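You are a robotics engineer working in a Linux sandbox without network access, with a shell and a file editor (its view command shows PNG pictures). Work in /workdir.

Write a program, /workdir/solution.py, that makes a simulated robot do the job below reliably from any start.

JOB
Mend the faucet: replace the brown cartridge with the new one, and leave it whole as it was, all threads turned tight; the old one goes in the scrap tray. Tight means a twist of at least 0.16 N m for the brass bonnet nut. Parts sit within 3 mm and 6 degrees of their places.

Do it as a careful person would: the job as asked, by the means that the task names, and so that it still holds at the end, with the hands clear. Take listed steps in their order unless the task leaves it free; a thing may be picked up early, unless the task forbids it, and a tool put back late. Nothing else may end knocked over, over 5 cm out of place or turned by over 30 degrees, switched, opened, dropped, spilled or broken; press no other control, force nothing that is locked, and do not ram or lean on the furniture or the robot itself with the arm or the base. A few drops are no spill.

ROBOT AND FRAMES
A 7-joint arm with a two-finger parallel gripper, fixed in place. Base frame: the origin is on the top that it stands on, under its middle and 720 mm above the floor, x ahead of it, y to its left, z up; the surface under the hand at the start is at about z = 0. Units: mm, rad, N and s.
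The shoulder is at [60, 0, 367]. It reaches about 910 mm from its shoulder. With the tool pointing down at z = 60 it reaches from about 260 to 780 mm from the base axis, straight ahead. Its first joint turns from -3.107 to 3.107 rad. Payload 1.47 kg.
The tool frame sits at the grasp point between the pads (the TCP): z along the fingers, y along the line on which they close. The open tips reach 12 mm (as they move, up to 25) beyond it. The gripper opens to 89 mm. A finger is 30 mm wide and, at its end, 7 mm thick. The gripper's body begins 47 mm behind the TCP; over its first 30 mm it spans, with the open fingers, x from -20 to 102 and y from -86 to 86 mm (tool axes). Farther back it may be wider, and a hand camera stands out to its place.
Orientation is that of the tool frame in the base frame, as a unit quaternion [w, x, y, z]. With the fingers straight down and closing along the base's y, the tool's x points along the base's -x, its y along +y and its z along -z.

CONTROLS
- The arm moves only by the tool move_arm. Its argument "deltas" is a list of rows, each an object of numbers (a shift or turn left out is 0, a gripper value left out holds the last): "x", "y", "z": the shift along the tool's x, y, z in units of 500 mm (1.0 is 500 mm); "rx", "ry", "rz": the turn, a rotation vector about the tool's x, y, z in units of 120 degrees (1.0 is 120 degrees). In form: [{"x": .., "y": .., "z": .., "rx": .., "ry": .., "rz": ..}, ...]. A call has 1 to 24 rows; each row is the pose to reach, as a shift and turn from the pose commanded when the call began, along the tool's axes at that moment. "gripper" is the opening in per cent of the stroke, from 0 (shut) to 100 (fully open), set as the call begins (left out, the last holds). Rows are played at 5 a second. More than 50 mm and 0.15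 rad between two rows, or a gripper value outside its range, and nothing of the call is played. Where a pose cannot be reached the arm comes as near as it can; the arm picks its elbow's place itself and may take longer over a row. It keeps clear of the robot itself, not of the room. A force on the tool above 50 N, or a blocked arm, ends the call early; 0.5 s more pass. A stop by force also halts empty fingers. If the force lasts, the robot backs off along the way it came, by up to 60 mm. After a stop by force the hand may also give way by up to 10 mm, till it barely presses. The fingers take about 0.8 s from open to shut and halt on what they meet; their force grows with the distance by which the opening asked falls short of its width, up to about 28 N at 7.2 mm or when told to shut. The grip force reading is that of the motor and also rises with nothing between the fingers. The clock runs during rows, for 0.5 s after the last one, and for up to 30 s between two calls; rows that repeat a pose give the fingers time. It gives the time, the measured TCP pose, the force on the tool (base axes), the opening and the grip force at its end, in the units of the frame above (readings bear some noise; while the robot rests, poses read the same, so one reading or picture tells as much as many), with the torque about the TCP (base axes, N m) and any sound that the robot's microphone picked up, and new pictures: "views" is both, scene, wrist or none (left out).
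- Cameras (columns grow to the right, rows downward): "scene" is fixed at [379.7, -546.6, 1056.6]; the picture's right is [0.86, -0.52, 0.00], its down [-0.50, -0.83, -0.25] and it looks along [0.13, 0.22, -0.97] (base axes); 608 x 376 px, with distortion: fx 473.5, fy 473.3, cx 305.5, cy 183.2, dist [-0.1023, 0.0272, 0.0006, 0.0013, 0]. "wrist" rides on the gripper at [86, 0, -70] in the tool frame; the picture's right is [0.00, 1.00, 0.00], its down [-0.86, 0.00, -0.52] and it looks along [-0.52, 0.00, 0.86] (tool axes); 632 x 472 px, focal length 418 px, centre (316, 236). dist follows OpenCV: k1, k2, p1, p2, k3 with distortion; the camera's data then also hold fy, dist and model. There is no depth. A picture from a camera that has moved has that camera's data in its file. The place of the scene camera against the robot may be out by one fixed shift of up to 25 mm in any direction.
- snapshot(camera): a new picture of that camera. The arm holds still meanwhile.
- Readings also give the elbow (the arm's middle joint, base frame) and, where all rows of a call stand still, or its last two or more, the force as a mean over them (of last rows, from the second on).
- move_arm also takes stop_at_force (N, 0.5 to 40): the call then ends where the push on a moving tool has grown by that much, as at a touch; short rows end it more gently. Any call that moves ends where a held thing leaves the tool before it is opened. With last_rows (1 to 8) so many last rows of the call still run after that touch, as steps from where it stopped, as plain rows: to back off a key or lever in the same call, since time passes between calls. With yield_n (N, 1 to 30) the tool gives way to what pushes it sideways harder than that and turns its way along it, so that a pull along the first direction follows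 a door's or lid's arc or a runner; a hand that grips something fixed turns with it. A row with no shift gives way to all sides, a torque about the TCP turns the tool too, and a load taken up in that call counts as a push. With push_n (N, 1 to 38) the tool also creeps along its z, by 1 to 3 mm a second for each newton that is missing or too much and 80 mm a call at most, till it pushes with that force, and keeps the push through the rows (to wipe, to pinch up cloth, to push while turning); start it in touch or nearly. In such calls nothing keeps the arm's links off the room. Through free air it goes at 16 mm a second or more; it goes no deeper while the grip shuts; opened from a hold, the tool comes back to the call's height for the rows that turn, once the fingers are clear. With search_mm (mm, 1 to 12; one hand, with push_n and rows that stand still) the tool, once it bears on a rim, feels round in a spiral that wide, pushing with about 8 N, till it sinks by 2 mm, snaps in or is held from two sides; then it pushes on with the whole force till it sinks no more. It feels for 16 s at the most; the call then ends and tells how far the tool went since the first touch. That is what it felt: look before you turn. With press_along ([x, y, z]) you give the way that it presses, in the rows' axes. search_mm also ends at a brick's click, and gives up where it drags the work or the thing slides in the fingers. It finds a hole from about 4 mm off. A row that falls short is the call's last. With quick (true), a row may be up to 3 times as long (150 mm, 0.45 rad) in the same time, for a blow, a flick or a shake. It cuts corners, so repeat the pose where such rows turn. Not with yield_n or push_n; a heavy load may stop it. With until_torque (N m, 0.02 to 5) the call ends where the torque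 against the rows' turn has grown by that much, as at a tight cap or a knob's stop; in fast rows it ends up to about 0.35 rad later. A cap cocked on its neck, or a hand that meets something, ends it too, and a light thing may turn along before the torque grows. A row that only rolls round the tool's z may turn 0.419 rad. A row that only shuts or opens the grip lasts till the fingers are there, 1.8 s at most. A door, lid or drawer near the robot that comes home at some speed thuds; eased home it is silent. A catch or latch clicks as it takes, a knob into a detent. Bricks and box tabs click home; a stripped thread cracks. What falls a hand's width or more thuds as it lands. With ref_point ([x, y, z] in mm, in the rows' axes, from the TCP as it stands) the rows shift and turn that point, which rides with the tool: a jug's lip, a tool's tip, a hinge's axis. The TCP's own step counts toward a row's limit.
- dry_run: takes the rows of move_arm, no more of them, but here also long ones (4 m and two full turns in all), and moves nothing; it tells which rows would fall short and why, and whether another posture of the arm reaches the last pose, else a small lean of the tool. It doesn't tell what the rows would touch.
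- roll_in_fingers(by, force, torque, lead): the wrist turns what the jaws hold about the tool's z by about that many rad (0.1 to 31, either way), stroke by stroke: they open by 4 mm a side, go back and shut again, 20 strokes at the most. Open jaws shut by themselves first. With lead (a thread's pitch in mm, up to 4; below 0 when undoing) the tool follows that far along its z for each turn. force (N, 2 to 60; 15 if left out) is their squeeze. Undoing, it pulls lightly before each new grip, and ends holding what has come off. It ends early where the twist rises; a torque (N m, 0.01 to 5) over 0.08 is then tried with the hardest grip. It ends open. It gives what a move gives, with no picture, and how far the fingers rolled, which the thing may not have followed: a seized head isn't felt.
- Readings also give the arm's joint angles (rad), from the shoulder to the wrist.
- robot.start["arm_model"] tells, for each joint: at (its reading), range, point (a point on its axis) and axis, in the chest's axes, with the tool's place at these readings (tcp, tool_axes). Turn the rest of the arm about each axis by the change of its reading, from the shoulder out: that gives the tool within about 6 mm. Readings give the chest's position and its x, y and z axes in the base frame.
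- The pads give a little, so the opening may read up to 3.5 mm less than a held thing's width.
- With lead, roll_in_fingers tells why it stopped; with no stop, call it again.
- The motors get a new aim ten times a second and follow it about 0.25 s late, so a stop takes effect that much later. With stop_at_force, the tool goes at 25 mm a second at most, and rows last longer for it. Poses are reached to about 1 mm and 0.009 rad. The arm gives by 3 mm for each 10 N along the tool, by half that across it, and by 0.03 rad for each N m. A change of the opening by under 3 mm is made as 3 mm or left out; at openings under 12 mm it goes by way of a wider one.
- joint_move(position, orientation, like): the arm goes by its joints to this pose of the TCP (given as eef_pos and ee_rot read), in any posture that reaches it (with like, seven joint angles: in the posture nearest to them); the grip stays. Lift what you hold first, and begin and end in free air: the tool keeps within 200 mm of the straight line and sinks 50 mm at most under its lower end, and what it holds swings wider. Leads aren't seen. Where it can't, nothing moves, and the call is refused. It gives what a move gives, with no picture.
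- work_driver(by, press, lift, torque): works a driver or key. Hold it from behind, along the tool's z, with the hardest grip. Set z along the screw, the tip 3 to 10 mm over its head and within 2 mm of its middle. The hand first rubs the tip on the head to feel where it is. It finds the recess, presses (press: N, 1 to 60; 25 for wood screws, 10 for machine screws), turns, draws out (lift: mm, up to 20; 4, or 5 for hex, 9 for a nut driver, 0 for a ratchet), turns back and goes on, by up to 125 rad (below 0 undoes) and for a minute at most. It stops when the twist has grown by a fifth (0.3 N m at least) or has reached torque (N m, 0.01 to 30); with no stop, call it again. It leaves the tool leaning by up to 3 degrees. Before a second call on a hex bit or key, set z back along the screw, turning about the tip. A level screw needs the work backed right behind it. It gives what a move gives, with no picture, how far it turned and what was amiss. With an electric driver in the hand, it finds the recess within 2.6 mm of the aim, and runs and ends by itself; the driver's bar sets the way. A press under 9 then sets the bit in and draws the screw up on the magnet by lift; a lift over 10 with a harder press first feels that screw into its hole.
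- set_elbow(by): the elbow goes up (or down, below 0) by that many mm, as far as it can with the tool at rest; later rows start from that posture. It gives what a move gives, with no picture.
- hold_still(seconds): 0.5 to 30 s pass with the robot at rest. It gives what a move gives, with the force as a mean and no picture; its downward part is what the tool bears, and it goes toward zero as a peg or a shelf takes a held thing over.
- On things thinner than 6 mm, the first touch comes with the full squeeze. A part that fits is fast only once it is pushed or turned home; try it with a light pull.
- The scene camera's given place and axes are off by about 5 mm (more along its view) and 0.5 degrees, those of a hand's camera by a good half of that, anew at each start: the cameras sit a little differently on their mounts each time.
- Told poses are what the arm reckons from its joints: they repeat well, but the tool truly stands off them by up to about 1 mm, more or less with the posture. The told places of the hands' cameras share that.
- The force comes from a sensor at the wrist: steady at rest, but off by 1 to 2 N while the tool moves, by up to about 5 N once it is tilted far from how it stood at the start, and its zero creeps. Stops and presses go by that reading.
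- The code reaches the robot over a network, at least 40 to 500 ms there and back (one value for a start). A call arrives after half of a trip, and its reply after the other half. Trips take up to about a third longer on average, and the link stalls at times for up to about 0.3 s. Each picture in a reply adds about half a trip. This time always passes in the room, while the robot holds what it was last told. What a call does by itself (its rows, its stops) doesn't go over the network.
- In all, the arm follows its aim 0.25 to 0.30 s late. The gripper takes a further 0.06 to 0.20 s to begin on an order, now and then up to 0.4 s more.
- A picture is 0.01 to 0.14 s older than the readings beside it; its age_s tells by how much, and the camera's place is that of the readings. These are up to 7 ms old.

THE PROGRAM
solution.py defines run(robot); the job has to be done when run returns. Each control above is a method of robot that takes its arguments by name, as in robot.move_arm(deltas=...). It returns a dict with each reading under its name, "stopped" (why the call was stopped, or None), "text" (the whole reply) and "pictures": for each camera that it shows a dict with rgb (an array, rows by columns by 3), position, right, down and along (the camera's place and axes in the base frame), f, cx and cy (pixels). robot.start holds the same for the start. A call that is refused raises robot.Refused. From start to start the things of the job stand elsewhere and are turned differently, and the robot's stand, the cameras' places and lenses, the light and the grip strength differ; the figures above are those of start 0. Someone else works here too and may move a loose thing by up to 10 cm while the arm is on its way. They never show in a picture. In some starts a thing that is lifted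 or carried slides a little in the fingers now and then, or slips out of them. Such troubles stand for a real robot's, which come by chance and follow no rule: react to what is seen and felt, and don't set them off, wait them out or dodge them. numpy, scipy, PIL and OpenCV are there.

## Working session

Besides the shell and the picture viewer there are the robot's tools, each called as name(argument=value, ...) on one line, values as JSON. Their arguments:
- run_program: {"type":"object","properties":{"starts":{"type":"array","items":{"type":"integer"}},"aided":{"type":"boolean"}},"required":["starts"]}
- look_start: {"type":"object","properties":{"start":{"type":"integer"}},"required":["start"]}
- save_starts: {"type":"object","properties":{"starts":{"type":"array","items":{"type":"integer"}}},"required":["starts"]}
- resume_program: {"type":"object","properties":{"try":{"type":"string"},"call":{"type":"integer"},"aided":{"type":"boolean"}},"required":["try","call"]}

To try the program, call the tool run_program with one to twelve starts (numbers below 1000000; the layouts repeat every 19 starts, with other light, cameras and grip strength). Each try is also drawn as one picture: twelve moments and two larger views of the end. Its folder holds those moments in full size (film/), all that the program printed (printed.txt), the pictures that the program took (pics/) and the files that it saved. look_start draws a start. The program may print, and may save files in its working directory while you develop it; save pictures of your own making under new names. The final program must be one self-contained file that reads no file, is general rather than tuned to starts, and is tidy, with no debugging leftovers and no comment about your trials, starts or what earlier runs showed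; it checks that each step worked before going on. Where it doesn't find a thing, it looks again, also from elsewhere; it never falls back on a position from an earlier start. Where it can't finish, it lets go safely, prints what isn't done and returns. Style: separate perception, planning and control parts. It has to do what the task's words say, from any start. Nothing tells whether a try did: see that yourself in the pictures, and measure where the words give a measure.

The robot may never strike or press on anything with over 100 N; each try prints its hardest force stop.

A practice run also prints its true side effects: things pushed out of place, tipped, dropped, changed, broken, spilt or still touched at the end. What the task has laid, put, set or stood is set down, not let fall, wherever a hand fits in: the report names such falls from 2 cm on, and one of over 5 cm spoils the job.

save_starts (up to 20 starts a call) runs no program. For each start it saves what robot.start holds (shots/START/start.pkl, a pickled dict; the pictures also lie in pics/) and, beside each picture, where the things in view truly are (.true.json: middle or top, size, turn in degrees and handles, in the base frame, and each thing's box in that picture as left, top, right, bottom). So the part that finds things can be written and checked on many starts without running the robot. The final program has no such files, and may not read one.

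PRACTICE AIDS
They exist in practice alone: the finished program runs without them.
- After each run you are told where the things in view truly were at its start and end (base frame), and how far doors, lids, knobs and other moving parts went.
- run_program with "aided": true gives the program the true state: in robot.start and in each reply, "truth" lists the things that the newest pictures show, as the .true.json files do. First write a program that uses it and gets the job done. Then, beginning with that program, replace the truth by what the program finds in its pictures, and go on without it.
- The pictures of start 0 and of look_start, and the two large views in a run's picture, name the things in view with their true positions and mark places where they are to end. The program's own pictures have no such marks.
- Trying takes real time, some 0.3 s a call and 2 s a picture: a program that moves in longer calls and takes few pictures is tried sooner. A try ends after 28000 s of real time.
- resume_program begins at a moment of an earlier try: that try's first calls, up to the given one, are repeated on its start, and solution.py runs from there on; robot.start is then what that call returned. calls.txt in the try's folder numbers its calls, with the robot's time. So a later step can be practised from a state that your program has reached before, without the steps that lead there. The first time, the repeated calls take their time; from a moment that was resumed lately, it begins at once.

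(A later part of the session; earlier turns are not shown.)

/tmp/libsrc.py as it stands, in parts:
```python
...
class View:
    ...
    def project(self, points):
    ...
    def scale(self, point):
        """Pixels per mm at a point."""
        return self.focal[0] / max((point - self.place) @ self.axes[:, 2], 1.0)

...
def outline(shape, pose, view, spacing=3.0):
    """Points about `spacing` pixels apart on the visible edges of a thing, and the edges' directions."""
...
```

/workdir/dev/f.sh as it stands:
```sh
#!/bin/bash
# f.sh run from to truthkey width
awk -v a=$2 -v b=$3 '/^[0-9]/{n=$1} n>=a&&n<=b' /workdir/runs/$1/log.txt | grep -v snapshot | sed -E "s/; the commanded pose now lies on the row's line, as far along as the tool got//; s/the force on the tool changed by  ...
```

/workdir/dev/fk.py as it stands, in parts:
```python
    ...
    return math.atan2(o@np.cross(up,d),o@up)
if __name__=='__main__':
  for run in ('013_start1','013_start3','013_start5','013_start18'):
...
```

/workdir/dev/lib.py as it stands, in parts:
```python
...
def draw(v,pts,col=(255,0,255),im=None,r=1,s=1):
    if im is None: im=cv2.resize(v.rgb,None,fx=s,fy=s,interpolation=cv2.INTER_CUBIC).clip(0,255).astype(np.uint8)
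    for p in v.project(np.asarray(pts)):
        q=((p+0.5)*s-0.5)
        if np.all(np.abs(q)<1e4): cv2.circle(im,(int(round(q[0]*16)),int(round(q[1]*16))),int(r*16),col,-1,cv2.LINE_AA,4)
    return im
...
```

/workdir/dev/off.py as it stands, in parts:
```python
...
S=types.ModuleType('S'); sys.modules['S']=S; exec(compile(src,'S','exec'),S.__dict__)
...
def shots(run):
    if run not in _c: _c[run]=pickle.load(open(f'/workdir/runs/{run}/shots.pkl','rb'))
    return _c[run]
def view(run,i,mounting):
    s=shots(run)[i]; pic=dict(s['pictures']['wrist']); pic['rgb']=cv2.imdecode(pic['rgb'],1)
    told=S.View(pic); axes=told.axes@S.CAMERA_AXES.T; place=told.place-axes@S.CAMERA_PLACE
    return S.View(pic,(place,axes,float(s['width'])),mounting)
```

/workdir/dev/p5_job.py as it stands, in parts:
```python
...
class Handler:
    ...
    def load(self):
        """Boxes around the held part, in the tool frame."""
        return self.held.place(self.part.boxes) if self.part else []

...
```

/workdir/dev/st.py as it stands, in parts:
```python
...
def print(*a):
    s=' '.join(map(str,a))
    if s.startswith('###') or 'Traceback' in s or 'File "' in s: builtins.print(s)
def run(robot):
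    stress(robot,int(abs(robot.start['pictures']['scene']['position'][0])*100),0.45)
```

```bash
cd /workdir/dev && ./f.sh 027_start1 250 290 washer 230
```

```text
250 new cartridge/install.press_cartridge move3 p[212.5, -272.1, 163.3] F[-1.3, 0.9, 14.5] w15.9 q7 0.454 Z[-0.3, 0.9]  E663 
251 new cartridge/install.press_cartridge move3 p[212.4, -272.1, 162.7] F[-1.9, 2, 18.4] w15.9 q7 0.452 Z[-0.4, 0.8]  E663 
252 new cartridge/install.press_cartridge move3 p[212.3, -272.1, 161] F[0, 1, 17.7] w15.9 q7 0.449 Z[-0.5, 0.8]  E663 
253 new cartridge/install.press_cartridge move3 p[212.3, -271.9, 159.2] F[-0.3, 0.9, 17.8] w15.9 q7 0.447 Z[-0.5, 0.8]  E663 
254 new cartridge/install.press_cartridge move3 p[212.5, -271.9, 157.7] F[-1.7, 0.5, 17.2] w15.9 q7 0.452 Z[-0.4, 1.1]  E663 
255 new cartridge/install.press_cartridge move3 p[212.3, -271.8, 156.5] F[-1.1, 1.6, 18.4] w15.9 q7 0.445 Z[-0.4, 0.9]  E663 
256 new cartridge/install.press_cartridge move3 p[212.4, -271.7, 156.4] F[-3.5, 1.8, 21.7] w15.9 q7 0.45 Z[-0.4, 1.1]  E663 
257 new cartridge/install.press_cartridge move7 p[212.5, -272, 156.7] F[0.5, -1.4, -6.9] w15.9 q7 0.442 Z[-0.1, 0.4]  E663 
258 new cartridge/install.release move3 {'gripper': 45.05} p[212.5, -271.9, 156.6] F[-0.4, 0.4, -0.7] w39.7 q7 0.442 Z[-0.1, 0.4]  E663 
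259 new cartridge/install.rise move4 p[213.2, -271.5, 210.8] F[-0.3, 0.4, -1] w39.7 q7 0.489 Z[-0.1, 0.4]  E656 
260 new cartridge/install.inspect.visit.cross.go move4 {'gripper': 67.57} p[212.7, -271.7, 237.7] F[-0.5, 0, -0.8] w60.5 q7 0.487 Z[-0.1, -0.3]  E651 
   T washer [183, -318, 41] y9.0 t0 
 > follow_plate(Slab([211.42 -271.29] h-77.81)) = Slab([211.44 -271.39] h-77.77) [0.1s]
 > find_on_axis(new cartridge, Pose([211.62 -271.82 95.4 ] h-77.8 up[0. 0. 57.3]), 0.00, 4.00) = (Pose([211.99 -272.5 95.4 ] h-77.8 up[0. 0. 57.3]), 0.75) [0.1s]
 > find_stem(Pose([211.62 -271.82 95.4 ] h-77.8 up[0. 0. 57.3]), 113.00) = Pose([211.46 -271.64 95.4 ] h-77.8 up[0.75 -1.46 57.28]) [0.0s]
 > choose_grip = Grip([182.04 -316.59 61.62] [-2.6 0. ] True) [0.0s]
262 washer/install.pick.cross.go move13 {'gripper': 49.55} p[182.6, -316.2, 146.8] F[0, 0, -0.7] w43.5 q7 1.436 Z[0.1, -0.1]  E662 
   T washer [183, -318, 41] y9.0 t0 
 > find_resting(washer, Pose([182.04 -316.59 36. ] h0.0 up[0. 0. 57.3])) = Pose([183.39 -317.78 36. ] h0.0 up[0. 0. 57.3]) [0.1s]
264 washer/install.pick.close_on.go move2 p[184.2, -317.6, 146.9] F[-0.2, 0.2, -1.1] w43.5 q7 1.436 Z[0.1, -0.1]  E662 
265 washer/install.pick.close_on move18 sf5.0 p[184.5, -317.2, 66.7] F[-0.3, 0.1, -0.9] w43.5 q7 1.185 Z[0.1, -0.1]  E635 ["stopped in row 18: touch"]
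!!! MISHAP ('the fingers met something on their way down',)
266 washer/recover move6 p[184.4, -317.4, 66.7] F[-0.3, 0.1, -0.9] w43.5 q7 1.185 Z[0.1, -0.1]  E635 
267 washer/recover move3 {'gripper': 62.5} p[184.4, -317.4, 66.7] F[-0.3, 0, -0.7] w55.6 q7 1.185 Z[0.1, -0.1]  E635 
268 washer/recover.rise move5 p[184.1, -317.4, 146.7] F[0, -0.1, -0.8] w55.6 q7 1.44 Z[0.1, -0.1]  E662 
 > choose_grip = Grip([183.39 -317.78 61.62] [-2.6 0. ] True) [0.0s]
269 washer/install.pick.cross.go move3 {'gripper': 49.55} p[184.3, -317.4, 146.6] F[0, -0.1, -0.7] w43.5 q7 1.438 Z[0.1, -0.1]  E662 
   T washer [183, -318, 41] y9.0 t0 
 > find_resting(washer, Pose([183.39 -317.78 36. ] h0.0 up[0. 0. 57.3])) = Pose([183.38 -317.69 36. ] h0.0 up[0. 0. 57.3]) [0.1s]
271 washer/install.pick.close_on move18 sf5.0 p[184.6, -317.6, 61.7] F[0.1, -0.1, -0.4] w43.5 q7 1.143 Z[0.1, 0]  E632 
272 washer/install.pick.close_on move1 {'gripper': 0.0} p[184.7, -317.8, 63.2] F[-0.1, 0.2, -0.7] w28.4 q7 1.147 Z[0.1, -0.1]  E633 ['stopped in row 1: the force on the tool passed its limit at 79 N (the readings are from after th
!!! MISHAP ('stopped in row 1: the force on the tool passed its limit at 79 N (the readings are from after the stop); the commanded pose is now the measured one',)
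273 washer/recover move6 p[184.7, -317.8, 63.1] F[-0.1, 0.1, -0.8] w28.4 q7 1.147 Z[0.1, 0]  E633 
274 washer/recover move3 {'gripper': 49.55} p[184.7, -317.8, 63.1] F[-0.2, 0.1, -0.8] w44.3 q7 1.147 Z[0.1, 0]  E633 
275 washer/recover.rise move5 p[184.6, -318.2, 148.2] F[-0.2, 0.3, -0.7] w44.3 q7 1.445 Z[0.1, 0]  E662 
 > choose_grip = Grip([183.38 -317.69 61.62] [-2.6 0. ] True) [0.0s]
276 washer/install.pick.cross.go move2 {'gripper': 49.55} p[183.8, -317.4, 148.1] F[-0.2, 0.3, -0.8] w44.3 q7 1.445 Z[0.1, 0]  E662 
   T washer [184, -319, 41] y11.0 t0 
 > find_resting(washer, Pose([183.38 -317.69 36. ] h0.0 up[0. 0. 57.3])) = Pose([184.29 -318.72 36. ] h0.0 up[0. 0. 57.3]) [0.1s]
278 washer/install.pick.close_on.go move2 p[184.6, -318.3, 148] F[-0.6, 0.4, -0.6] w44.3 q7 1.445 Z[0.1, 0]  E662 
279 washer/install.pick.close_on move19 sf5.0 p[184.8, -318.1, 61.8] F[-0.3, 0.2, -0.7] w44.3 q7 1.112 Z[0.1, 0]  E632 
280 washer/install.pick.close_on move1 {'gripper': 0.0} p[184.9, -318.5, 63] F[0.2, -0.6, 0.9] w28.4 q7 1.114 Z[-0, -0]  E632 
   T washer [185, -318, 41] y12.0 t0 
 > centre_in_hand(washer, Pose([185. -317.81 35.9 ] h-149.0 up[0.11 0.01 57.3 ])) = (Pose([185.74 -317.47 35.9 ] h-149.0 up[0.11 0.01 57.3 ]), 0.55) [0.1s]
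282 washer/install.pick.rise move6 p[184.4, -318.2, 153.6] F[0.1, 0.5, -0.4] w28.4 q7 1.463 Z[0.1, 0]  E663 
283 washer/install.fit.visit.cross.go move9 p[203.5, -286.3, 237.4] F[-0.4, -0.1, -0.4] w28.4 q7 0.883 Z[0, 0.2]  E652 
284 washer/install.fit.visit.cross.go move3 {'gripper': 37.61} p[211.9, -271.7, 237.8] F[-0.2, 0, -0.7] w33.5 q7 0.553 Z[-0, 0.3]  E647 ['heard: thud']
285 washer/install.fit.visit.cross.go move4 p[211.8, -271.9, 237.8] F[-0.2, 0.2, -0.8] w33.5 q7 0.555 Z[-0, 0.2]  E647 ['heard: thud, thud']
286 washer/install.fit.visit.cross.go move1 {'gripper': 0.0} p[211.8, -271.9, 237.7] F[-0.3, 0.1, -0.7] w0.0 q7 0.555 Z[-0, 0.2]  E647 
   T washer [-314, -1144, -705] y51.0 t90 
### SLIP washer washer/install.fit.visit.cross.go at [211.8, -271.9, 237.7] -> [([-314, -1144, -705], 90)]
!!! MISHAP ('the held thing left the tool (test)',)
288 washer/recover move6 p[211.8, -271.9, 237.7] F[-0.2, 0, -0.7] w0.0 q7 0.555 Z[-0, 0.2]  E647 
289 washer/recover move3 {'gripper': 49.55} p[211.8, -271.9, 237.7] F[-0.2, 0.1, -0.6] w43.5 q7 0.555 Z[-0, 0.2]  E647 
290 washer/recover.locate.overviews.cross.go move12 p[229.4, -236.7, 336.8] F[-0.6, 0.4, -1.4] w43.5 q7 1.784 Z[14, 26.1]  E619 
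```

```bash
cd /workdir/dev && ./f.sh 027_start1 455 480 dome 230; python - <<'E'
import json,glob
f=sorted(glob.glob('/workdir/shots/1/pics/*scene.true.json'))
d=json.load(open(f[0]))
for t in (d if isinstance(d,list) else d.get('things',d)): print(t)
E
```

```text
 > find_resting(dome, Pose([337.68 -401.5 11.99] h-55.3 up[-0. 0. 57.3])) = Pose([337.62 -401.48 11.99] h-55.3 up[-0. 0. 57.3]) [0.1s]
456 dome/install.pick.close_on move14 sf5.0 p[338.6, -401.6, 58.6] F[0, 0.1, -0.5] w70.5 q7 -0.206 Z[-0.2, 0.1]  E584 
457 dome/install.pick.close_on move1 {'gripper': 0.0} p[338.1, -401.2, 58.1] F[-0.3, 0, -0.3] w50.0 q7 -0.206 Z[-0.1, 0.1]  E584 
 > centre_in_hand(dome, Pose([337.66 -401.5 11.86] h-55.3 up[-0.03 -0.01 57.3 ])) = (Pose([337.79 -401.68 11.86] h-55.3 up[-0.03 -0.01 57.3 ]), 0.63) [0.1s]
459 dome/install.pick.rise move6 p[338, -401.3, 150.9] F[-0.1, 0.3, -1] w50.0 q7 -0.127 Z[-0.1, 0.1]  E625 
460 dome/install.fit.visit.cross.go move5 p[287.7, -349.1, 236.2] F[0.1, 0.3, -0.8] w50.0 q7 0.147 Z[-0.1, 0.2]  E662 
461 dome/install.fit.visit.cross.go move3 {'gripper': 61.94} p[212.2, -270.8, 236] F[-0.4, 0.3, -0.6] w54.8 q7 0.457 Z[0.1, 0.3]  E653 ['heard: thud']
462 dome/install.fit.visit.cross.go move4 p[212.4, -271.3, 236.1] F[-0.3, 0.3, -1.1] w54.8 q7 0.454 Z[0.1, 0.2]  E653 
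463 dome/install.fit.visit.cross.go move1 {'gripper': 0.0} p[212.4, -271.3, 236] F[-0.3, 0.3, -1] w0.0 q7 0.454 Z[0.1, 0.2]  E653 
### SLIP dome dome/install.fit.visit.cross.go at [212.4, -271.3, 236] -> [([272, -358, 37], 90)]
!!! MISHAP ('the held thing left the tool (test)',)
465 dome/recover move6 p[212.4, -271.3, 236] F[-0.4, 0.3, -0.9] w0.0 q7 0.454 Z[0.1, 0.2]  E653 
466 dome/recover move3 {'gripper': 78.83} p[212.4, -271.3, 235.9] F[-0.4, 0.3, -0.9] w69.7 q7 0.454 Z[0.1, 0.2]  E653 
467 dome/recover.locate.overviews.cross.go move12 p[229.7, -238.1, 337.6] F[-0.7, 0.4, -1.6] w69.7 q7 1.784 Z[13.8, 26.1]  E619 
 > search(dome) = None [2.3s]
469 dome/recover.locate.visit.cross.go move8 p[211.7, -271.1, 235.2] F[-0.6, 0.8, -0.6] w69.7 q7 0.74 Z[-0, 0.2]  E627 
470 dome/recover.locate.visit.cross set_0 {'by': 300.0} p[211.9, -271.2, 235.1] F[-0.2, 0.4, -0.9] w69.7 q7 0.485 Z[-0, 0.2]  E652 ['out of reach, approached as far as the arm can: row 1']
 > follow_plate(Slab([211.54 -271.25] h-77.80)) = Slab([211.48 -271.27] h-77.79) [0.1s]
 > find_on_axis(dome, Pose([211.72 -271.68 99. ] h-77.8 up[0. 0. 57.3]), 45.00, 4.00) = (Pose([211.72 -271.41 97.98] h-77.8 up[0. 0. 57.3]), 0.40) [0.6s]
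472 dome/recover.locate.overviews.cross.go move10 p[270.7, -315.7, 336.8] F[0.5, 0.1, -2.4] w69.7 q7 0.351 Z[-16.2, 24.8]  E621 
 > search(dome) = None [2.2s]
474 dome/recover.locate.overviews.cross.go move7 p[293.2, -153.1, 337.6] F[-0.2, 0.1, -1.7] w69.7 q7 1.676 Z[3.8, 29.6]  E609 
 > search(dome) = Pose([266.18 -332. 37. ] h-77.6 up[12.29 -55.97 0. ]) [2.7s]
 > choose_grip = Grip([271.26 -355.14 49.7 ] [-1.35 0. ] False) [0.0s]
476 dome/install.pick.cross.go move10 {'gripper': 78.83} p[271.5, -354.3, 122.4] F[-0.3, 0.2, -0.4] w69.7 q7 0.033 Z[-0, 0.2]  E636 
 > find_resting(dome, Pose([266.18 -332. 37. ] h-77.6 up[12.29 -55.97 0. ])) = Pose([265.34 -329.8 37. ] h-77.4 up[12.46 -55.93 0. ]) [0.2s]
478 dome/install.pick.close_on.go move2 p[271.2, -352.3, 122.7] F[-0.4, 0.4, -0.8] w69.7 q7 0.037 Z[-0, 0.2]  E637 
479 dome/install.pick.close_on move16 sf5.0 p[271.6, -352.9, 110.9] F[0.4, 1, 0.8] w69.7 q7 0.003 Z[0.1, 0.1]  E631 ["stopped in row 5: touch"]
!!! MISHAP ('the fingers met something on their way down',)
480 dome/recover move6 p[271.5, -352.9, 111] F[0.6, 0.2, 0.7] w69.7 q7 0.0 Z[0.1, 0.1]  E631 
{'name': 'faucet body', 'centre': [218.0, -298.0, 62.0], 'size': [150.0, 185.0, 99.0], 'yaw': 12.0, 'tilt': 0, 'foot_top_z': [12.0, 111.0], 'box': [238, 169, 301, 210]}
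{'name': 'new cartridge', 'centre': [742.0, -166.0, 52.0], 'size': [25.0, 25.0, 79.0], 'yaw': 132.0, 'tilt': 0, 'foot_top_z': [12.0, 91.0], 'box': [415, 255, 426, 280]}
{'name': 'chrome faucet lever', 'centre': [218.0, -300.0, 169.0], 'size': [32.0, 91.0, 23.0], 'yaw': 12.0, 'tilt': 5, 'foot_top_z': [154.0, 185.0], 'box': [248, 143, 273, 161]}
{'name': 'chrome dome cover', 'centre': [212.0, -271.0, 127.0], 'size': [50.0, 50.0, 56.0], 'yaw': 12.0, 'tilt': 0, 'foot_top_z': [99.0, 156.0], 'box': [259, 151, 277, 174]}
{'name': 'scrap tray', 'top': [588.0, -371.0, 16.0], 'size': [120.0, 90.0], 'yaw': 151.0}
```

```bash
cd /workdir/dev && ./f.sh 027_start1 518 580 lever 230
```

```text
518 lever/install.pick.cross.go move9 {'gripper': 58.56} p[347.5, -205, 123.3] F[-0.5, 0.3, -0.7] w52.1 q7 -0.087 Z[-0.2, -0.2]  E655 
   T lever [372, -223, 24] y54.0 t0 
 > find_resting(lever, Pose([347.36 -206.12 11.72] h-35.7 up[0.35 0.35 57.3 ])) = Pose([347. -206.06 11.72] h-35.6 up[0.35 0.35 57.3 ]) [0.2s]
520 lever/install.pick.close_on.go move2 p[347.4, -205.4, 123.4] F[-0.5, 0.2, -0.6] w52.1 q7 -0.087 Z[-0.2, -0.2]  E655 
521 lever/install.pick.close_on move18 sf5.0 p[347.7, -205.4, 39] F[-0.3, 0.4, -0.6] w52.1 q7 -0.431 Z[-0.1, -0.2]  E614 
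522 lever/install.pick.close_on move1 {'gripper': 0.0} p[347.3, -205.6, 38.1] F[-0.2, 0.2, -0.6] w32.1 q7 -0.424 Z[0.1, 0.1]  E614 
   T lever [372, -223, 24] y55.0 t0 
 > centre_in_hand(lever, Pose([346.79 -206.34 11.81] h-35.7 up[0.3 0.27 57.3 ])) = (Pose([346.33 -206.17 11.81] h-35.7 up[0.3 0.27 57.3 ]), 0.64) [0.1s]
524 lever/install.pick.rise move1 p[347.1, -205.4, 56.8] F[-0.6, 0.1, -1] w32.1 q7 -0.367 Z[0.1, 0.1]  E625 
525 lever/install.pick.rise move3 {'gripper': 41.78} p[347.7, -205.6, 112.6] F[0, 0, -0.9] w37.3 q7 -0.131 Z[0, 0.1]  E652 
526 lever/install.pick.rise move4 p[347.8, -205.7, 112.6] F[-0.2, 0.4, -0.7] w37.3 q7 -0.131 Z[0.1, 0.1]  E652 
527 lever/install.pick.rise move1 {'gripper': 0.0} p[347.8, -205.7, 112.6] F[-0.3, 0.3, -0.8] w0.0 q7 -0.131 Z[0.1, 0.1]  E652 
   T lever [370, -221, 24] y57.0 t0 
### SLIP lever lever/install.pick.rise at [347.8, -205.7, 112.6] -> [([370, -221, 24], 0)]
!!! MISHAP ('the held thing left the tool (test)',)
529 lever/recover move6 p[347.8, -205.7, 112.6] F[-0.2, 0, -0.8] w0.0 q7 -0.131 Z[0.1, 0.1]  E652 
530 lever/recover move3 {'gripper': 58.56} p[347.8, -205.7, 112.5] F[-0.5, 0.3, -0.7] w51.6 q7 -0.131 Z[0.1, 0.1]  E652 
531 lever/recover.rise move2 p[347.2, -205.5, 127.4] F[-0.5, 0, -0.4] w52.1 q7 -0.059 Z[0.1, 0.1]  E656 
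532 lever/recover.locate.overviews.cross.go move13 p[330.2, -171.5, 337.1] F[0, 0.1, -2.1] w52.1 q7 1.068 Z[-12.9, 26.6]  E593 
   T lever [370, -221, 24] y57.0 t0 
 > search(lever) = Pose([346.52 -205.68 35. ] h-33.4 up[-0. -0. -57.3]) [5.3s]
 > choose_grip = Grip([353.5 -210.28 42.45] [-0.58 -0.6 ] False) [0.0s]
534 lever/install.pick.cross.go move11 {'gripper': 58.56} p[354.8, -210.5, 131.9] F[-1.1, 0.1, 0.8] w51.6 q7 -0.208 Z[27.2, -17.6]  E600 
   T lever [370, -221, 24] y57.0 t0 
 > find_resting(lever, Pose([346.52 -205.68 35. ] h-33.4 up[-0. -0. -57.3])) = Pose([345.28 -205.38 35. ] h-30.1 up[-0. -0. -57.3]) [0.2s]
536 lever/install.pick.close_on.go move2 p[352.8, -208.9, 132] F[-1.6, -0.2, 1] w51.6 q7 -0.239 Z[27.7, -16.3]  E603 
537 lever/install.pick.close_on move19 sf5.0 p[352.6, -209.4, 42.2] F[-1.5, -0.3, 0.9] w52.1 q7 -0.302 Z[27.7, -16.4]  E554 
538 lever/install.pick.close_on move1 {'gripper': 0.0} p[352.8, -209, 42.2] F[-1.5, -0.2, 1.8] w32.1 q7 -0.3 Z[27.7, -16.4]  E554 
   T lever [370, -221, 24] y57.0 t0 
 > centre_in_hand(lever, Pose([345.21 -205.34 35.05] h-30.1 up[-0.09 0.02 -57.3 ])) = (Pose([346.63 -206.59 35.05] h-29.9 up[-0.09 0.02 -57.3 ]), 0.31) [0.1s]
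540 lever/install.pick.rise move6 p[353.2, -208.5, 135.3] F[-1.4, 0, 0.6] w32.1 q7 -0.239 Z[27.8, -16.4]  E604 
 > choose_spot = ([419.27 -326.58 36.25], [1.3 0.97]) [0.7s]
541 lever/install.lay_aside.park.cross.go move24 p[419.6, -326.6, 143.9] F[0, -0.4, -1.2] w32.1 q7 -2.337 Z[-2.4, -7.7]  E618 
542 lever/install.lay_aside.park.cross.go move9 p[419.8, -325.8, 130.9] F[0.5, -1.2, 1.2] w32.1 q7 -2.66 Z[-12.8, -45.6]  E515 
   T lever [426, -308, 152] y164.0 t90 
 > follow_in_hand(lever, Pose([421.16 -319.02 123.25] h152.6 up[15.65 55.12 -0.07])) = (Pose([421.15 -319. 122.6 ] h78.4 up[15.6 54.92 -4.89]), 0.36) [0.1s]
 > choose_spot = ([419.09 -327.3 36.22], [1.3 1.06]) [0.0s]
544 lever/install.lay_aside.park.cross.go move23 p[419.3, -326.4, 129.7] F[0.2, -1.5, 0.9] w32.1 q7 -2.655 Z[-13.6, -48.1]  E497 
545 lever/install.lay_aside.park.set_down move18 sf3.0 p[419.7, -326.5, 44.1] F[0.4, -1.2, 1.1] w32.1 q7 -2.712 Z[-13.7, -48.1]  E439 
546 lever/install.lay_aside.park.set_down move7 sf3.0 p[419.8, -326.6, 37] F[-0.2, -1.4, 2.2] w32.1 q7 -2.714 Z[-13.7, -48.1]  E434 ["stopped in row 5: touch"]
547 lever/install.lay_aside.park.set_down.release move3 {'gripper': 45.16} p[419.8, -326.6, 37] F[-0.1, -1.5, 1.5] w40.5 q7 -2.714 Z[-13.7, -48.1]  E434 
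548 lever/install.lay_aside.park.set_down.rise move6 p[419.8, -326.3, 144.2] F[-0.1, -1.7, 1.7] w40.5 q7 -2.641 Z[-13.7, -48.1]  E505 
 > choose_grip = Grip([427.89 -297.37 43.2 ] [1.29 -0.6 ] False) [0.0s]
549 lever/install.pick.cross.go move17 {'gripper': 58.56} p[429.3, -296.6, 141.8] F[-1.1, 0.5, -2.1] w52.4 q7 -1.222 Z[9, 31.3]  E609 
550 lever/install.pick.cross set_0 {'by': 300.0} p[428.2, -297, 141.9] F[-1.3, 0.1, -1.9] w52.4 q7 -0.986 Z[8.9, 31.3]  E625 ['out of reach, approached as far as the arm can: row 1']
551 lever/install.pick.close_on move21 sf5.0 p[428.9, -297.4, 70.4] F[-0.6, 0.8, -1.5] w52.4 q7 -0.836 Z[9, 31.2]  E586 ["stopped in row 18: touch"]
!!! MISHAP ('the fingers met something on their way down',)
552 lever/recover move6 p[429.2, -297.1, 70.4] F[-0.5, 0.5, -1.7] w52.4 q7 -0.836 Z[9, 31.3]  E586 
553 lever/recover move3 {'gripper': 72.52} p[428.9, -297, 70.1] F[-1, 0.2, -1.7] w64.5 q7 -0.834 Z[9, 31.3]  E586 
554 lever/recover.rise move4 p[428.6, -296.8, 128.8] F[-1.1, 0.3, -1.9] w64.5 q7 -0.96 Z[9, 31.2]  E619 
555 lever/recover.locate.overviews.cross.go move24 p[393, -293.3, 336.8] F[-0.1, -0.3, -2.2] w64.5 q7 0.157 Z[-22.3, 19.7]  E656 
   T lever [481, -324, 25] y-18.0 t90 
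 > search(lever) = None [4.6s]
557 lever/recover.locate.visit.cross.go move7 p[211.4, -270.9, 234.7] F[-0.6, 0.3, -0.6] w64.5 q7 0.428 Z[-0, 0.2]  E654 
   T lever [481, -324, 25] y-18.0 t90 
 > follow_plate(Slab([211.48 -271.27] h-77.79)) = Slab([211.51 -271.11] h-77.76) [0.1s]
 > find_on_axis(lever, Pose([211.66 -271.71 160. ] h-77.8 up[0. 0. 57.3]), 45.00, 4.00) = (Pose([212.82 -267.89 198.14] h-78.1 up[0.19 -1.06 57.29]), 0.10) [1.2s]
559 lever/recover.locate.overviews.cross.go move12 p[473.9, -369.2, 336.4] F[0.1, 0.2, -2.4] w64.5 q7 0.007 Z[-21.9, 19.7]  E661 
   T lever [481, -324, 25] y-18.0 t90 
 > search(lever) = None [5.4s]
561 lever/recover.locate.overviews.cross.go move5 p[464.3, -220.6, 336.7] F[0.5, -0.2, -2] w64.5 q7 0.066 Z[-26, 14.3]  E661 
   T lever [481, -324, 25] y-18.0 t90 
 > search(lever) = None [4.2s]
563 lever/recover.locate.overviews.cross.go move7 p[328.5, -207.4, 336.4] F[0, 0.2, -2.1] w64.5 q7 1.098 Z[-10.5, 27.8]  E611 
   T lever [481, -324, 25] y-18.0 t90 
 > search(lever) = None [4.4s]
565 lever/recover.locate.overviews.cross.go move5 p[323.7, -368.1, 336.9] F[0.2, -0.1, -2.5] w64.5 q7 0.417 Z[-17.6, 24.2]  E650 
566 lever/recover.locate.overviews.cross set_0 {'by': 300.0} p[324, -367.4, 336.4] F[-0.1, 0, -2.5] w64.5 q7 0.3 Z[-17.5, 24.1]  E655 ['out of reach, approached as far as the arm can: row 1']
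   T lever [481, -324, 25] y-18.0 t90 
 > search(lever) = None [4.2s]
568 lever/recover.locate.overviews.cross.go move3 p[349.9, -315.4, 336.9] F[-0.3, 0.3, -2.2] w64.5 q7 0.298 Z[-20.3, 21.8]  E648 
   T lever [481, -324, 25] y-18.0 t90 
 > search(lever) = None [4.1s]
570 lever/recover.locate.overviews.cross.go move4 p[343.9, -220.1, 336.3] F[0.4, -0.6, -2.5] w64.5 q7 0.284 Z[-23.4, 18.2]  E607 
   T lever [481, -324, 25] y-18.0 t90 
 > search(lever) = None [3.7s]
572 lever/recover.locate.overviews.cross.go move6 p[534.9, -317.6, 336.5] F[0.2, -0.2, -2.4] w64.5 q7 -0.019 Z[-24.6, 16.5]  E658 
   T lever [481, -324, 25] y-18.0 t90 
 > search(lever) = None [5.2s]
574 lever/recover.locate.overviews.cross.go move4 p[528.6, -221.9, 337] F[0.4, -0.3, -2.3] w64.5 q7 0.105 Z[-26.6, 12.8]  E664 
   T lever [481, -324, 25] y-18.0 t90 
 > search(lever) = None [4.5s]
576 lever/recover.locate.overviews.cross.go move11 p[196.5, -310.9, 336.5] F[-0.8, 0.2, -2.3] w64.5 q7 0.614 Z[4, 29.4]  E590 
577 lever/recover.locate.overviews.cross set_0 {'by': 300.0} p[196.3, -311, 336.6] F[-0.8, 0, -2.2] w64.5 q7 0.613 Z[3.9, 29.4]  E590 ['out of reach, approached as far as the arm can: row 1']
   T lever [481, -324, 25] y-18.0 t90 
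 > search(lever) = None [2.9s]
579 lever/recover.locate.overviews.cross set_0 {'by': 300.0} p[196.3, -311, 336.6] F[-0.8, 0.2, -2.2] w64.5 q7 0.613 Z[3.9, 29.4]  E590 ['out of reach, approached as far as the arm can: row 1']
580 lever/recover.locate.overviews.cross.go move4 p[207.4, -215.5, 336.8] F[-1.3, 0, -2.3] w64.5 q7 1.086 Z[14.9, 25.9]  E519 
```

```bash
cd /workdir/dev && ./f.sh 027_start2 122 150 nut 230; grep -n "shot" /workdir/runs/027_start2/log.txt | awk -F'[: ]' '$2>120 && $2<150' | cut -c1-120
```

```text
122 bonnet nut/lay_aside.take_off.draw_out.rise move2 p[217, -288.9, 153.9] F[0.2, -0.1, -1.1] w42.0 q7 -2.616 Z[-0.3, 0.1]  E650 
123 bonnet nut/lay_aside.take_off.draw_out.rise move5 p[216.9, -288.2, 227] F[0.2, 0, -1] w42.0 q7 -2.553 Z[-0.6, 0.4]  E628 
   T nut [217, -288, 209] y22.0 t0 
 > follow_in_hand(bonnet nut, Pose([217.38 -288.84 190.51] h111.8 up[-0.24 -0.13 57.3 ])) = (Pose([217.54 -289.1 191.13] h111.8 up[-0.55 0.66 57.29]), 0.81) [0.1s]
 > choose_spot = ([462.31 -328.02 48.94], [-0.68 -0.01]) [0.0s]
125 bonnet nut/lay_aside.park.cross set_0 {'by': 300.0} p[216.9, -288.4, 227] F[-0.1, -0.2, -1] w42.0 q7 -2.791 Z[-0.5, 0.3]  E654 ['out of reach, approached as far as the arm can: row 1']
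126 bonnet nut/lay_aside.park.cross.go move11 p[359.6, -310.3, 227.5] F[-0.1, 0, -0.8] w42.0 q7 -1.216 Z[0.5, 0.6]  E659 
127 bonnet nut/lay_aside.park.cross.go move3 {'gripper': 52.93} p[398, -316.3, 227.3] F[0, 0, -0.1] w47.2 q7 -0.787 Z[0.6, 0.3]  E652 ['heard: thud']
128 bonnet nut/lay_aside.park.cross.go move4 p[397.7, -316.3, 227.1] F[-0.1, 0.1, -0.1] w47.2 q7 -0.791 Z[0.5, 0.5]  E652 
129 bonnet nut/lay_aside.park.cross.go move1 {'gripper': 0.0} p[397.7, -316.3, 227] F[-0.2, 0.1, 0] w0.0 q7 -0.791 Z[0.5, 0.2]  E652 
   T nut [397, -292, 31] y40.0 t180 
### SLIP bonnet nut bonnet nut/lay_aside.park.cross.go at [397.7, -316.3, 227] -> [([397, -292, 31], 180)]
!!! MISHAP ('the held thing left the tool (test)',)
131 bonnet nut/recover move6 p[397.7, -316.3, 227] F[-0.1, 0, -0.1] w0.0 q7 -0.791 Z[0.5, 0.5]  E652 
132 bonnet nut/recover move3 {'gripper': 67.57} p[397.8, -316.2, 227] F[-0.2, 0, -0.1] w59.8 q7 -0.791 Z[0.5, 0.3]  E652 
133 bonnet nut/recover.locate.overviews.cross.go move12 p[369.7, -290.5, 337.1] F[0.1, -0.3, -0.1] w59.8 q7 0.094 Z[-21.8, 20.1]  E650 
   T nut [397, -292, 31] y40.0 t180 
 > search(bonnet nut) = Pose([397.17 -293.02 12. ] h-0.0 up[0. 0. 57.3]) [1.5s]
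135 washer/lay_aside.take_off.visit.cross.go move10 {'gripper': 49.55} p[217.1, -288.8, 236.3] F[-0.1, -0.1, -0.1] w44.1 q7 0.833 Z[0.1, 0.1]  E660 
   T nut [397, -292, 31] y40.0 t180 
 > follow_plate(Slab([217.86 -289.66] h-106.95)) = Slab([217.81 -289.75] h-106.92) [0.1s]
 > find_on_axis(washer, Pose([217.5 -290.09 131. ] h-106.9 up[0. 0. 57.3]), 0.00, 3.00) = (Pose([217.62 -289.92 131. ] h-106.9 up[0. 0. 57.3]), 0.45) [0.1s]
137 washer/lay_aside.take_off.close_on move17 sf5.0 p[217.9, -289.5, 157.1] F[-0.2, 0, 0] w44.1 q7 0.819 Z[0.1, 0.1]  E664 
138 washer/lay_aside.take_off.close_on move1 {'gripper': 0.0} p[217.8, -289.5, 157.1] F[-0.2, 0, 0] w28.7 q7 0.819 Z[0, 0.2]  E664 
   T nut [397, -292, 31] y40.0 t180 
 > centre_in_hand(washer, Pose([217.92 -289.72 130.88] h-107.2 up[-0.01 -0.05 57.3 ])) = (Pose([218.05 -289.38 130.88] h-107.2 up[-0.01 -0.05 57.3 ]), 0.33) [0.1s]
140 washer/lay_aside.take_off.draw_out move3 p[217.8, -289.5, 159.2] F[-0.2, 0, -0.1] w28.7 q7 0.82 Z[0, 0.2]  E664 
141 washer/lay_aside.take_off.draw_out.rise move4 p[217.3, -289, 216.5] F[0, 0, 0] w28.7 q7 0.833 Z[0.1, 0.1]  E662 
   T nut [397, -292, 31] y40.0 t180 
 > follow_in_hand(washer, Pose([217.47 -289.55 190.26] h-107.2 up[0.03 -0.04 57.3 ])) = (Pose([217.47 -289.55 190.26] h-107.2 up[0.03 -0.04 57.3 ]), 0.45) [0.1s]
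 > choose_spot = ([477.38 -343.07 38.34], [-0.69 0. ]) [0.0s]
143 washer/lay_aside.park.cross.go move10 p[477.6, -342.9, 216.6] F[-0.1, -0.1, -0.1] w28.7 q7 0.051 Z[-0.1, 0.4]  E624 
144 washer/lay_aside.park.cross.go move3 {'gripper': 37.95} p[477.6, -342.4, 131.2] F[0.1, 0, 0] w33.9 q7 0.063 Z[-0.2, 0.2]  E597 ['heard: thud']
145 washer/lay_aside.park.cross.go move4 p[477.6, -342.4, 131.4] F[0, 0, -0.1] w33.9 q7 0.063 Z[-0.2, 0.2]  E597 
146 washer/lay_aside.park.cross.go move1 {'gripper': 0.0} p[477.6, -342.4, 131.4] F[0, 0, -0.1] w0.0 q7 0.063 Z[-0.2, 0.2]  E597 
   T nut [397, -292, 31] y40.0 t180 
### SLIP washer washer/lay_aside.park.cross.go at [477.6, -342.4, 131.4] -> [([479, -346, 15], 0)]
!!! MISHAP ('the held thing left the tool (test)',)
148 washer/recover move6 p[477.6, -342.4, 131.4] F[0, 0.1, -0.1] w0.0 q7 0.063 Z[-0.2, 0.2]  E597 
149 washer/recover move3 {'gripper': 49.55} p[477.6, -342.4, 131.4] F[0.1, 0, 0] w43.8 q7 0.063 Z[-0.2, 0.2]  E597 
150 washer/recover.locate.overviews.cross.go move11 p[447.9, -318.8, 337.6] F[0.2, -0.1, -0.2] w43.8 q7 -0.04 Z[-22.8, 18.7]  E665 
216:124 bonnet nut/lay_aside.take_off.draw_out snapshot shot 37
225:130 bonnet nut/lay_aside.park.cross.go snapshot shot 38
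232:134 bonnet nut/recover.locate.overviews snapshot shot 39
236:136 washer/lay_aside.take_off.visit snapshot shot 40
242:139 washer/lay_aside.take_off.close_on snapshot shot 41
247:142 washer/lay_aside.take_off.draw_out snapshot shot 42
255:147 washer/lay_aside.park.cross.go snapshot shot 43
```

```bash
cd /workdir/dev && cat off.py ed.py sh.py; ls /workdir/runs | tail -30; grep -h "### SLIP" /workdir/runs/02[2-7]*/log.txt | sed -E 's/### SLIP //; s/[a-z ]+\///' | cut -c1-140
```

```text
"""offline helpers: S = module of the built solution without spy"""
import subprocess,pickle,cv2,numpy as np,math,types,sys
src=''.join(open(f'/workdir/dev/{f}.py').read() for f in 'p0_head p1_parts p2a_view p2b_bench p2c_fit p2d_parts p3_plan p4_arm p5_job p6_job'.split())
S=types.ModuleType('S'); sys.modules['S']=S; exec(compile(src,'S','exec'),S.__dict__)
np.set_printoptions(precision=2,suppress=True,linewidth=200)
P={p.name:p for p in(S.LEVER,S.DOME,S.RING,S.NUT,S.WASHER,S.OLD,S.NEW)}
def bench(run,call):
    d=pickle.load(open(f'/workdir/runs/{run}/states.pkl','rb'))[call][2]
    b=S.Bench(*(S.Slab(**d['slabs'][k]) for k in('mat','plate','tray'))); b.stack=[P[n] for n in d['stack']]; b.loose={P[n]:S.Pose(**v) for n,v in d['loose'].items()}
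    b.axis_on_plate,b.stem_on_plate,b.facing=d['axis_on_plate'],S.Pose(**d['stem']),d['facing']; return b,d
_c={}
def shots(run):
    if run not in _c: _c[run]=pickle.load(open(f'/workdir/runs/{run}/shots.pkl','rb'))
    return _c[run]
def view(run,i,mounting):
    s=shots(run)[i]; pic=dict(s['pictures']['wrist']); pic['rgb']=cv2.imdecode(pic['rgb'],1)
    told=S.View(pic); axes=told.axes@S.CAMERA_AXES.T; place=told.place-axes@S.CAMERA_PLACE
    return S.View(pic,(place,axes,float(s['width'])),mounting)
def sub(f,a,b,c=1):
    s=open(f).read(); assert s.count(a)>=1,(f,a); open(f,'w').write(s.replace(a,b,c))
def between(f,a,b,new):
    s=open(f).read(); i=s.index(a); j=s.index(b,i) if b else len(s); open(f,'w').write(s[:i]+new+s[j:])
import sys,pickle,cv2,numpy as np
S=pickle.load(open(f'/workdir/runs/{sys.argv[1]}/shots.pkl','rb'))
ims=[cv2.imdecode(S[int(i)]['pictures']['wrist']['rgb'],1)[...,::-1] for i in sys.argv[2:]]
if len(ims)%2: ims.append(0*ims[0])
cv2.imwrite('/tmp/m.png',np.vstack([np.hstack(ims[i:i+2]) for i in range(0,len(ims),2)]))
013_start3
013_start5
014_start0
015_start0
016_start0
017_start2
017_start3
017_start4
018_start5
018_start6
018_start7
018_start8
019_start10
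019_start11
019_start12
019_start9
020_start12
021_start13
021_start14
021_start15
021_start16
022_start16
023_start0
024_start16
025_start16
026_start16
027_start1
027_start17
027_start18
027_start2
lay_aside.take_off.draw_out.rise at [212.2, -271.1, 215.5] -> [([212.0, -271.0, 144.0], 0)]
lay_aside.take_off.draw_out.rise at [211.0, -271.1, 227.2] -> [([212.0, -271.0, 126.0], 0)]
lay_aside.park.cross.go at [127.2, -406.2, 216.1] -> [([183.0, -317.0, 41.0], 0)]
install.pick.rise at [741.1, -165.5, 166.5] -> [([687.0, -158.0, 25.0], 90)]
install.fit.visit.cross.go at [211.8, -271.9, 237.7] -> [([-314.0, -1144.0, -705.0], 90)]
install.pick.rise at [452.0, -251.2, 123.8] -> [([454.0, -252.0, 31.0], 0)]
install.fit.visit.cross.go at [212.4, -271.3, 236.0] -> [([272.0, -358.0, 37.0], 90)]
install.pick.rise at [347.8, -205.7, 112.6] -> [([370.0, -221.0, 24.0], 0)]
lay_aside.take_off.draw_out.rise at [6.1, -476.8, 236.7] -> [([5.0, -477.0, 149.0], 5)]
lay_aside.take_off.draw_out.rise at [5.9, -474.9, 217.5] -> [([6.0, -475.0, 144.0], 0)]
lay_aside.park.cross.go at [4.5, -319.5, 227.4] -> [([5.0, -332.0, 31.0], 0)]
lay_aside.take_off.draw_out.rise at [6.1, -475.0, 214.6] -> [([7.0, -475.0, 134.0], 1)]
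install.pick.rise at [280.4, -757.8, 142.3] -> [([283.0, -763.0, 52.0], 0)]
install.fit.visit.cross.go at [-41.1, -385.8, 236.3] -> [([-90.0, -296.0, 15.0], 0)]
install.pick.rise at [5.3, -331.7, 140.7] -> [([5.0, -331.0, 31.0], 0)]
install.pick.rise at [154.6, -517.9, 131.4] -> [([155.0, -516.0, 16.0], 0)]
lay_aside.take_off.draw_out.rise at [310.2, 203.6, 218.5] -> [([1144.0, 113.0, -707.0], 90)]
lay_aside.park.cross.go at [218.9, 338.5, 152.5] -> [([220.0, 341.0, 40.0], 0)]
lay_aside.park.cross.go at [336.5, 362.5, 227.2] -> [([345.0, 379.0, 33.0], 90)]
lay_aside.take_off.draw_out.rise at [311.4, 203.9, 215.5] -> [([310.0, 204.0, 134.0], 0)]
install.pick.rise at [244.9, 772.2, 123.1] -> [([246.0, 778.0, 52.0], 0)]
install.lay_aside.park.cross.go at [355.2, 391.1, 140.4] -> [([313.0, 327.0, 33.0], 90)]
lay_aside.take_off.draw_out.rise at [217.9, -289.1, 237.0] -> [([217.0, -289.0, 129.0], 0)]
lay_aside.take_off.draw_out.rise at [217.3, -288.8, 216.1] -> [([218.0, -288.0, 144.0], 0)]
lay_aside.park.cross.go at [397.7, -316.3, 227.0] -> [([397.0, -292.0, 31.0], 180)]
lay_aside.park.cross.go at [477.6, -342.4, 131.4] -> [([479.0, -346.0, 15.0], 0)]
install.pick.rise at [777.1, -203.7, 142.7] -> [([738.0, -173.0, 25.0], 90)]
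install.fit.go at [217.7, -290.0, 207.6] -> [([218.0, -289.0, 134.0], 0)]
install.pick.rise at [397.5, -291.9, 141.8] -> [([398.0, -292.0, 31.0], 180)]
```

```bash
cd /workdir/dev && cat > crop.py <<'E'
"""crop.py key run:shot ... -> /tmp/m.png crops about the true place"""
from off import *
KEY={'lever':'lever','dome':'dome','ring':'ring','nut':'nut','washer':'washer','old':'brown','new':'new c'}
def true(run,i,key):
    for j in range(i,-1,-1):
        for t in shots(run)[j].get('truth') or []:
            if KEY[key] in t['name']: return t
def mounting(run):
    st=pickle.load(open(f'/workdir/runs/{run}/states.pkl','rb')); return st[max(st)][2]['mounting']
def crop(run,i,key,size=70,out=300,draw=None):
    v=view(run,i,mounting(run)); c=np.array(true(run,i,key)['centre'],float); px=v.project(c); h=size*v.scale(c)
    M=np.array([[out/(2*h),0,out/2-px[0]*out/(2*h)],[0,out/(2*h),out/2-px[1]*out/(2*h)]])
    im=cv2.warpAffine(v.rgb[...,::-1].astype(np.uint8),M,(out,out),flags=cv2.INTER_CUBIC)
    if draw:
        for q in v.project(S.outline(draw[0],draw[1],v,3.0)[0]): cv2.circle(im,tuple(int(x) for x in M@[*q,1]),1,(0,255,0),-1)
    cv2.putText(im,f'{run[:3]}_{run[9:]}:{i}',(3,12),0,0.4,(0,0,255)); return im
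def sheet(ims,n=4):
    ims=ims+[0*ims[0]]*(-len(ims)%n); cv2.imwrite('/tmp/m.png',np.vstack([np.hstack(ims[i:i+n]) for i in range(0,len(ims),n)]))
if __name__=='__main__':
    sheet([crop(a.split(':')[1],int(a.split(':')[2]),a.split(':')[0]) for a in sys.argv[1:]])
E
grep -n "shot" /workdir/runs/027_start1/log.txt | awk -F'[: ]' '$2>528 && $2<566' | cut -c1-120; grep "shot" /workdir/runs/027_start2/log.txt | grep "nut/install.pick"| cut -c1-120; grep shot /workdir/runs/021_start16/log.txt | grep "lever.*locate" | head -3;  grep shot /workdir/runs/027_start18/log.txt | grep "nut.*\(locate\|pick\)" | head
```

```text
897:533 lever/recover.locate.overviews snapshot shot 124
902:535 lever/install.pick snapshot shot 125
908:539 lever/install.pick.close_on snapshot shot 126
915:543 lever/install.lay_aside.park snapshot shot 127
933:556 lever/recover.locate.overviews snapshot shot 128
937:558 lever/recover.locate.visit snapshot shot 129
942:560 lever/recover.locate.overviews snapshot shot 130
946:562 lever/recover.locate.overviews snapshot shot 131
950:564 lever/recover.locate.overviews snapshot shot 132
342 bonnet nut/install.pick snapshot shot 94
346 bonnet nut/install.pick.close_on snapshot shot 95
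351 bonnet nut/install.pick.rise snapshot shot 96
357 bonnet nut/install.pick snapshot shot 98
361 bonnet nut/install.pick.close_on snapshot shot 99
423 bonnet nut/install.pick snapshot shot 104
426 bonnet nut/install.pick.close_on snapshot shot 105
487 bonnet nut/install.pick snapshot shot 110
491 bonnet nut/install.pick.close_on snapshot shot 111
552 bonnet nut/install.pick snapshot shot 116
555 bonnet nut/install.pick.close_on snapshot shot 117
616 bonnet nut/install.pick snapshot shot 122
619 bonnet nut/install.pick.close_on snapshot shot 123
680 bonnet nut/install.pick snapshot shot 128
683 bonnet nut/install.pick.close_on snapshot shot 129
744 bonnet nut/install.pick snapshot shot 134
747 bonnet nut/install.pick.close_on snapshot shot 135
30 lever/recover.locate.overviews snapshot shot 12
108 bonnet nut/recover.locate.overviews snapshot shot 32
262 bonnet nut/install.pick snapshot shot 68
266 bonnet nut/install.pick.close_on snapshot shot 69
276 bonnet nut/recover.locate.overviews snapshot shot 71
278 bonnet nut/install.pick snapshot shot 72
282 bonnet nut/install.pick.close_on snapshot shot 73
293 bonnet nut/install.pick snapshot shot 76
297 bonnet nut/install.pick.close_on snapshot shot 77
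309 bonnet nut/install.pick snapshot shot 80
313 bonnet nut/install.pick.close_on snapshot shot 81
```

```bash
cd /workdir/dev && python crop.py lever:027_start1:124 lever:027_start1:125 lever:027_start1:128 lever:027_start1:130 lever:027_start1:132 lever:021_start16:12 nut:027_start2:39 nut:027_start2:94 nut:027_start18:32 nut:027_start18:68 nut:027_start17:32 dome:027_start1:110
```

```text
(no output)
```

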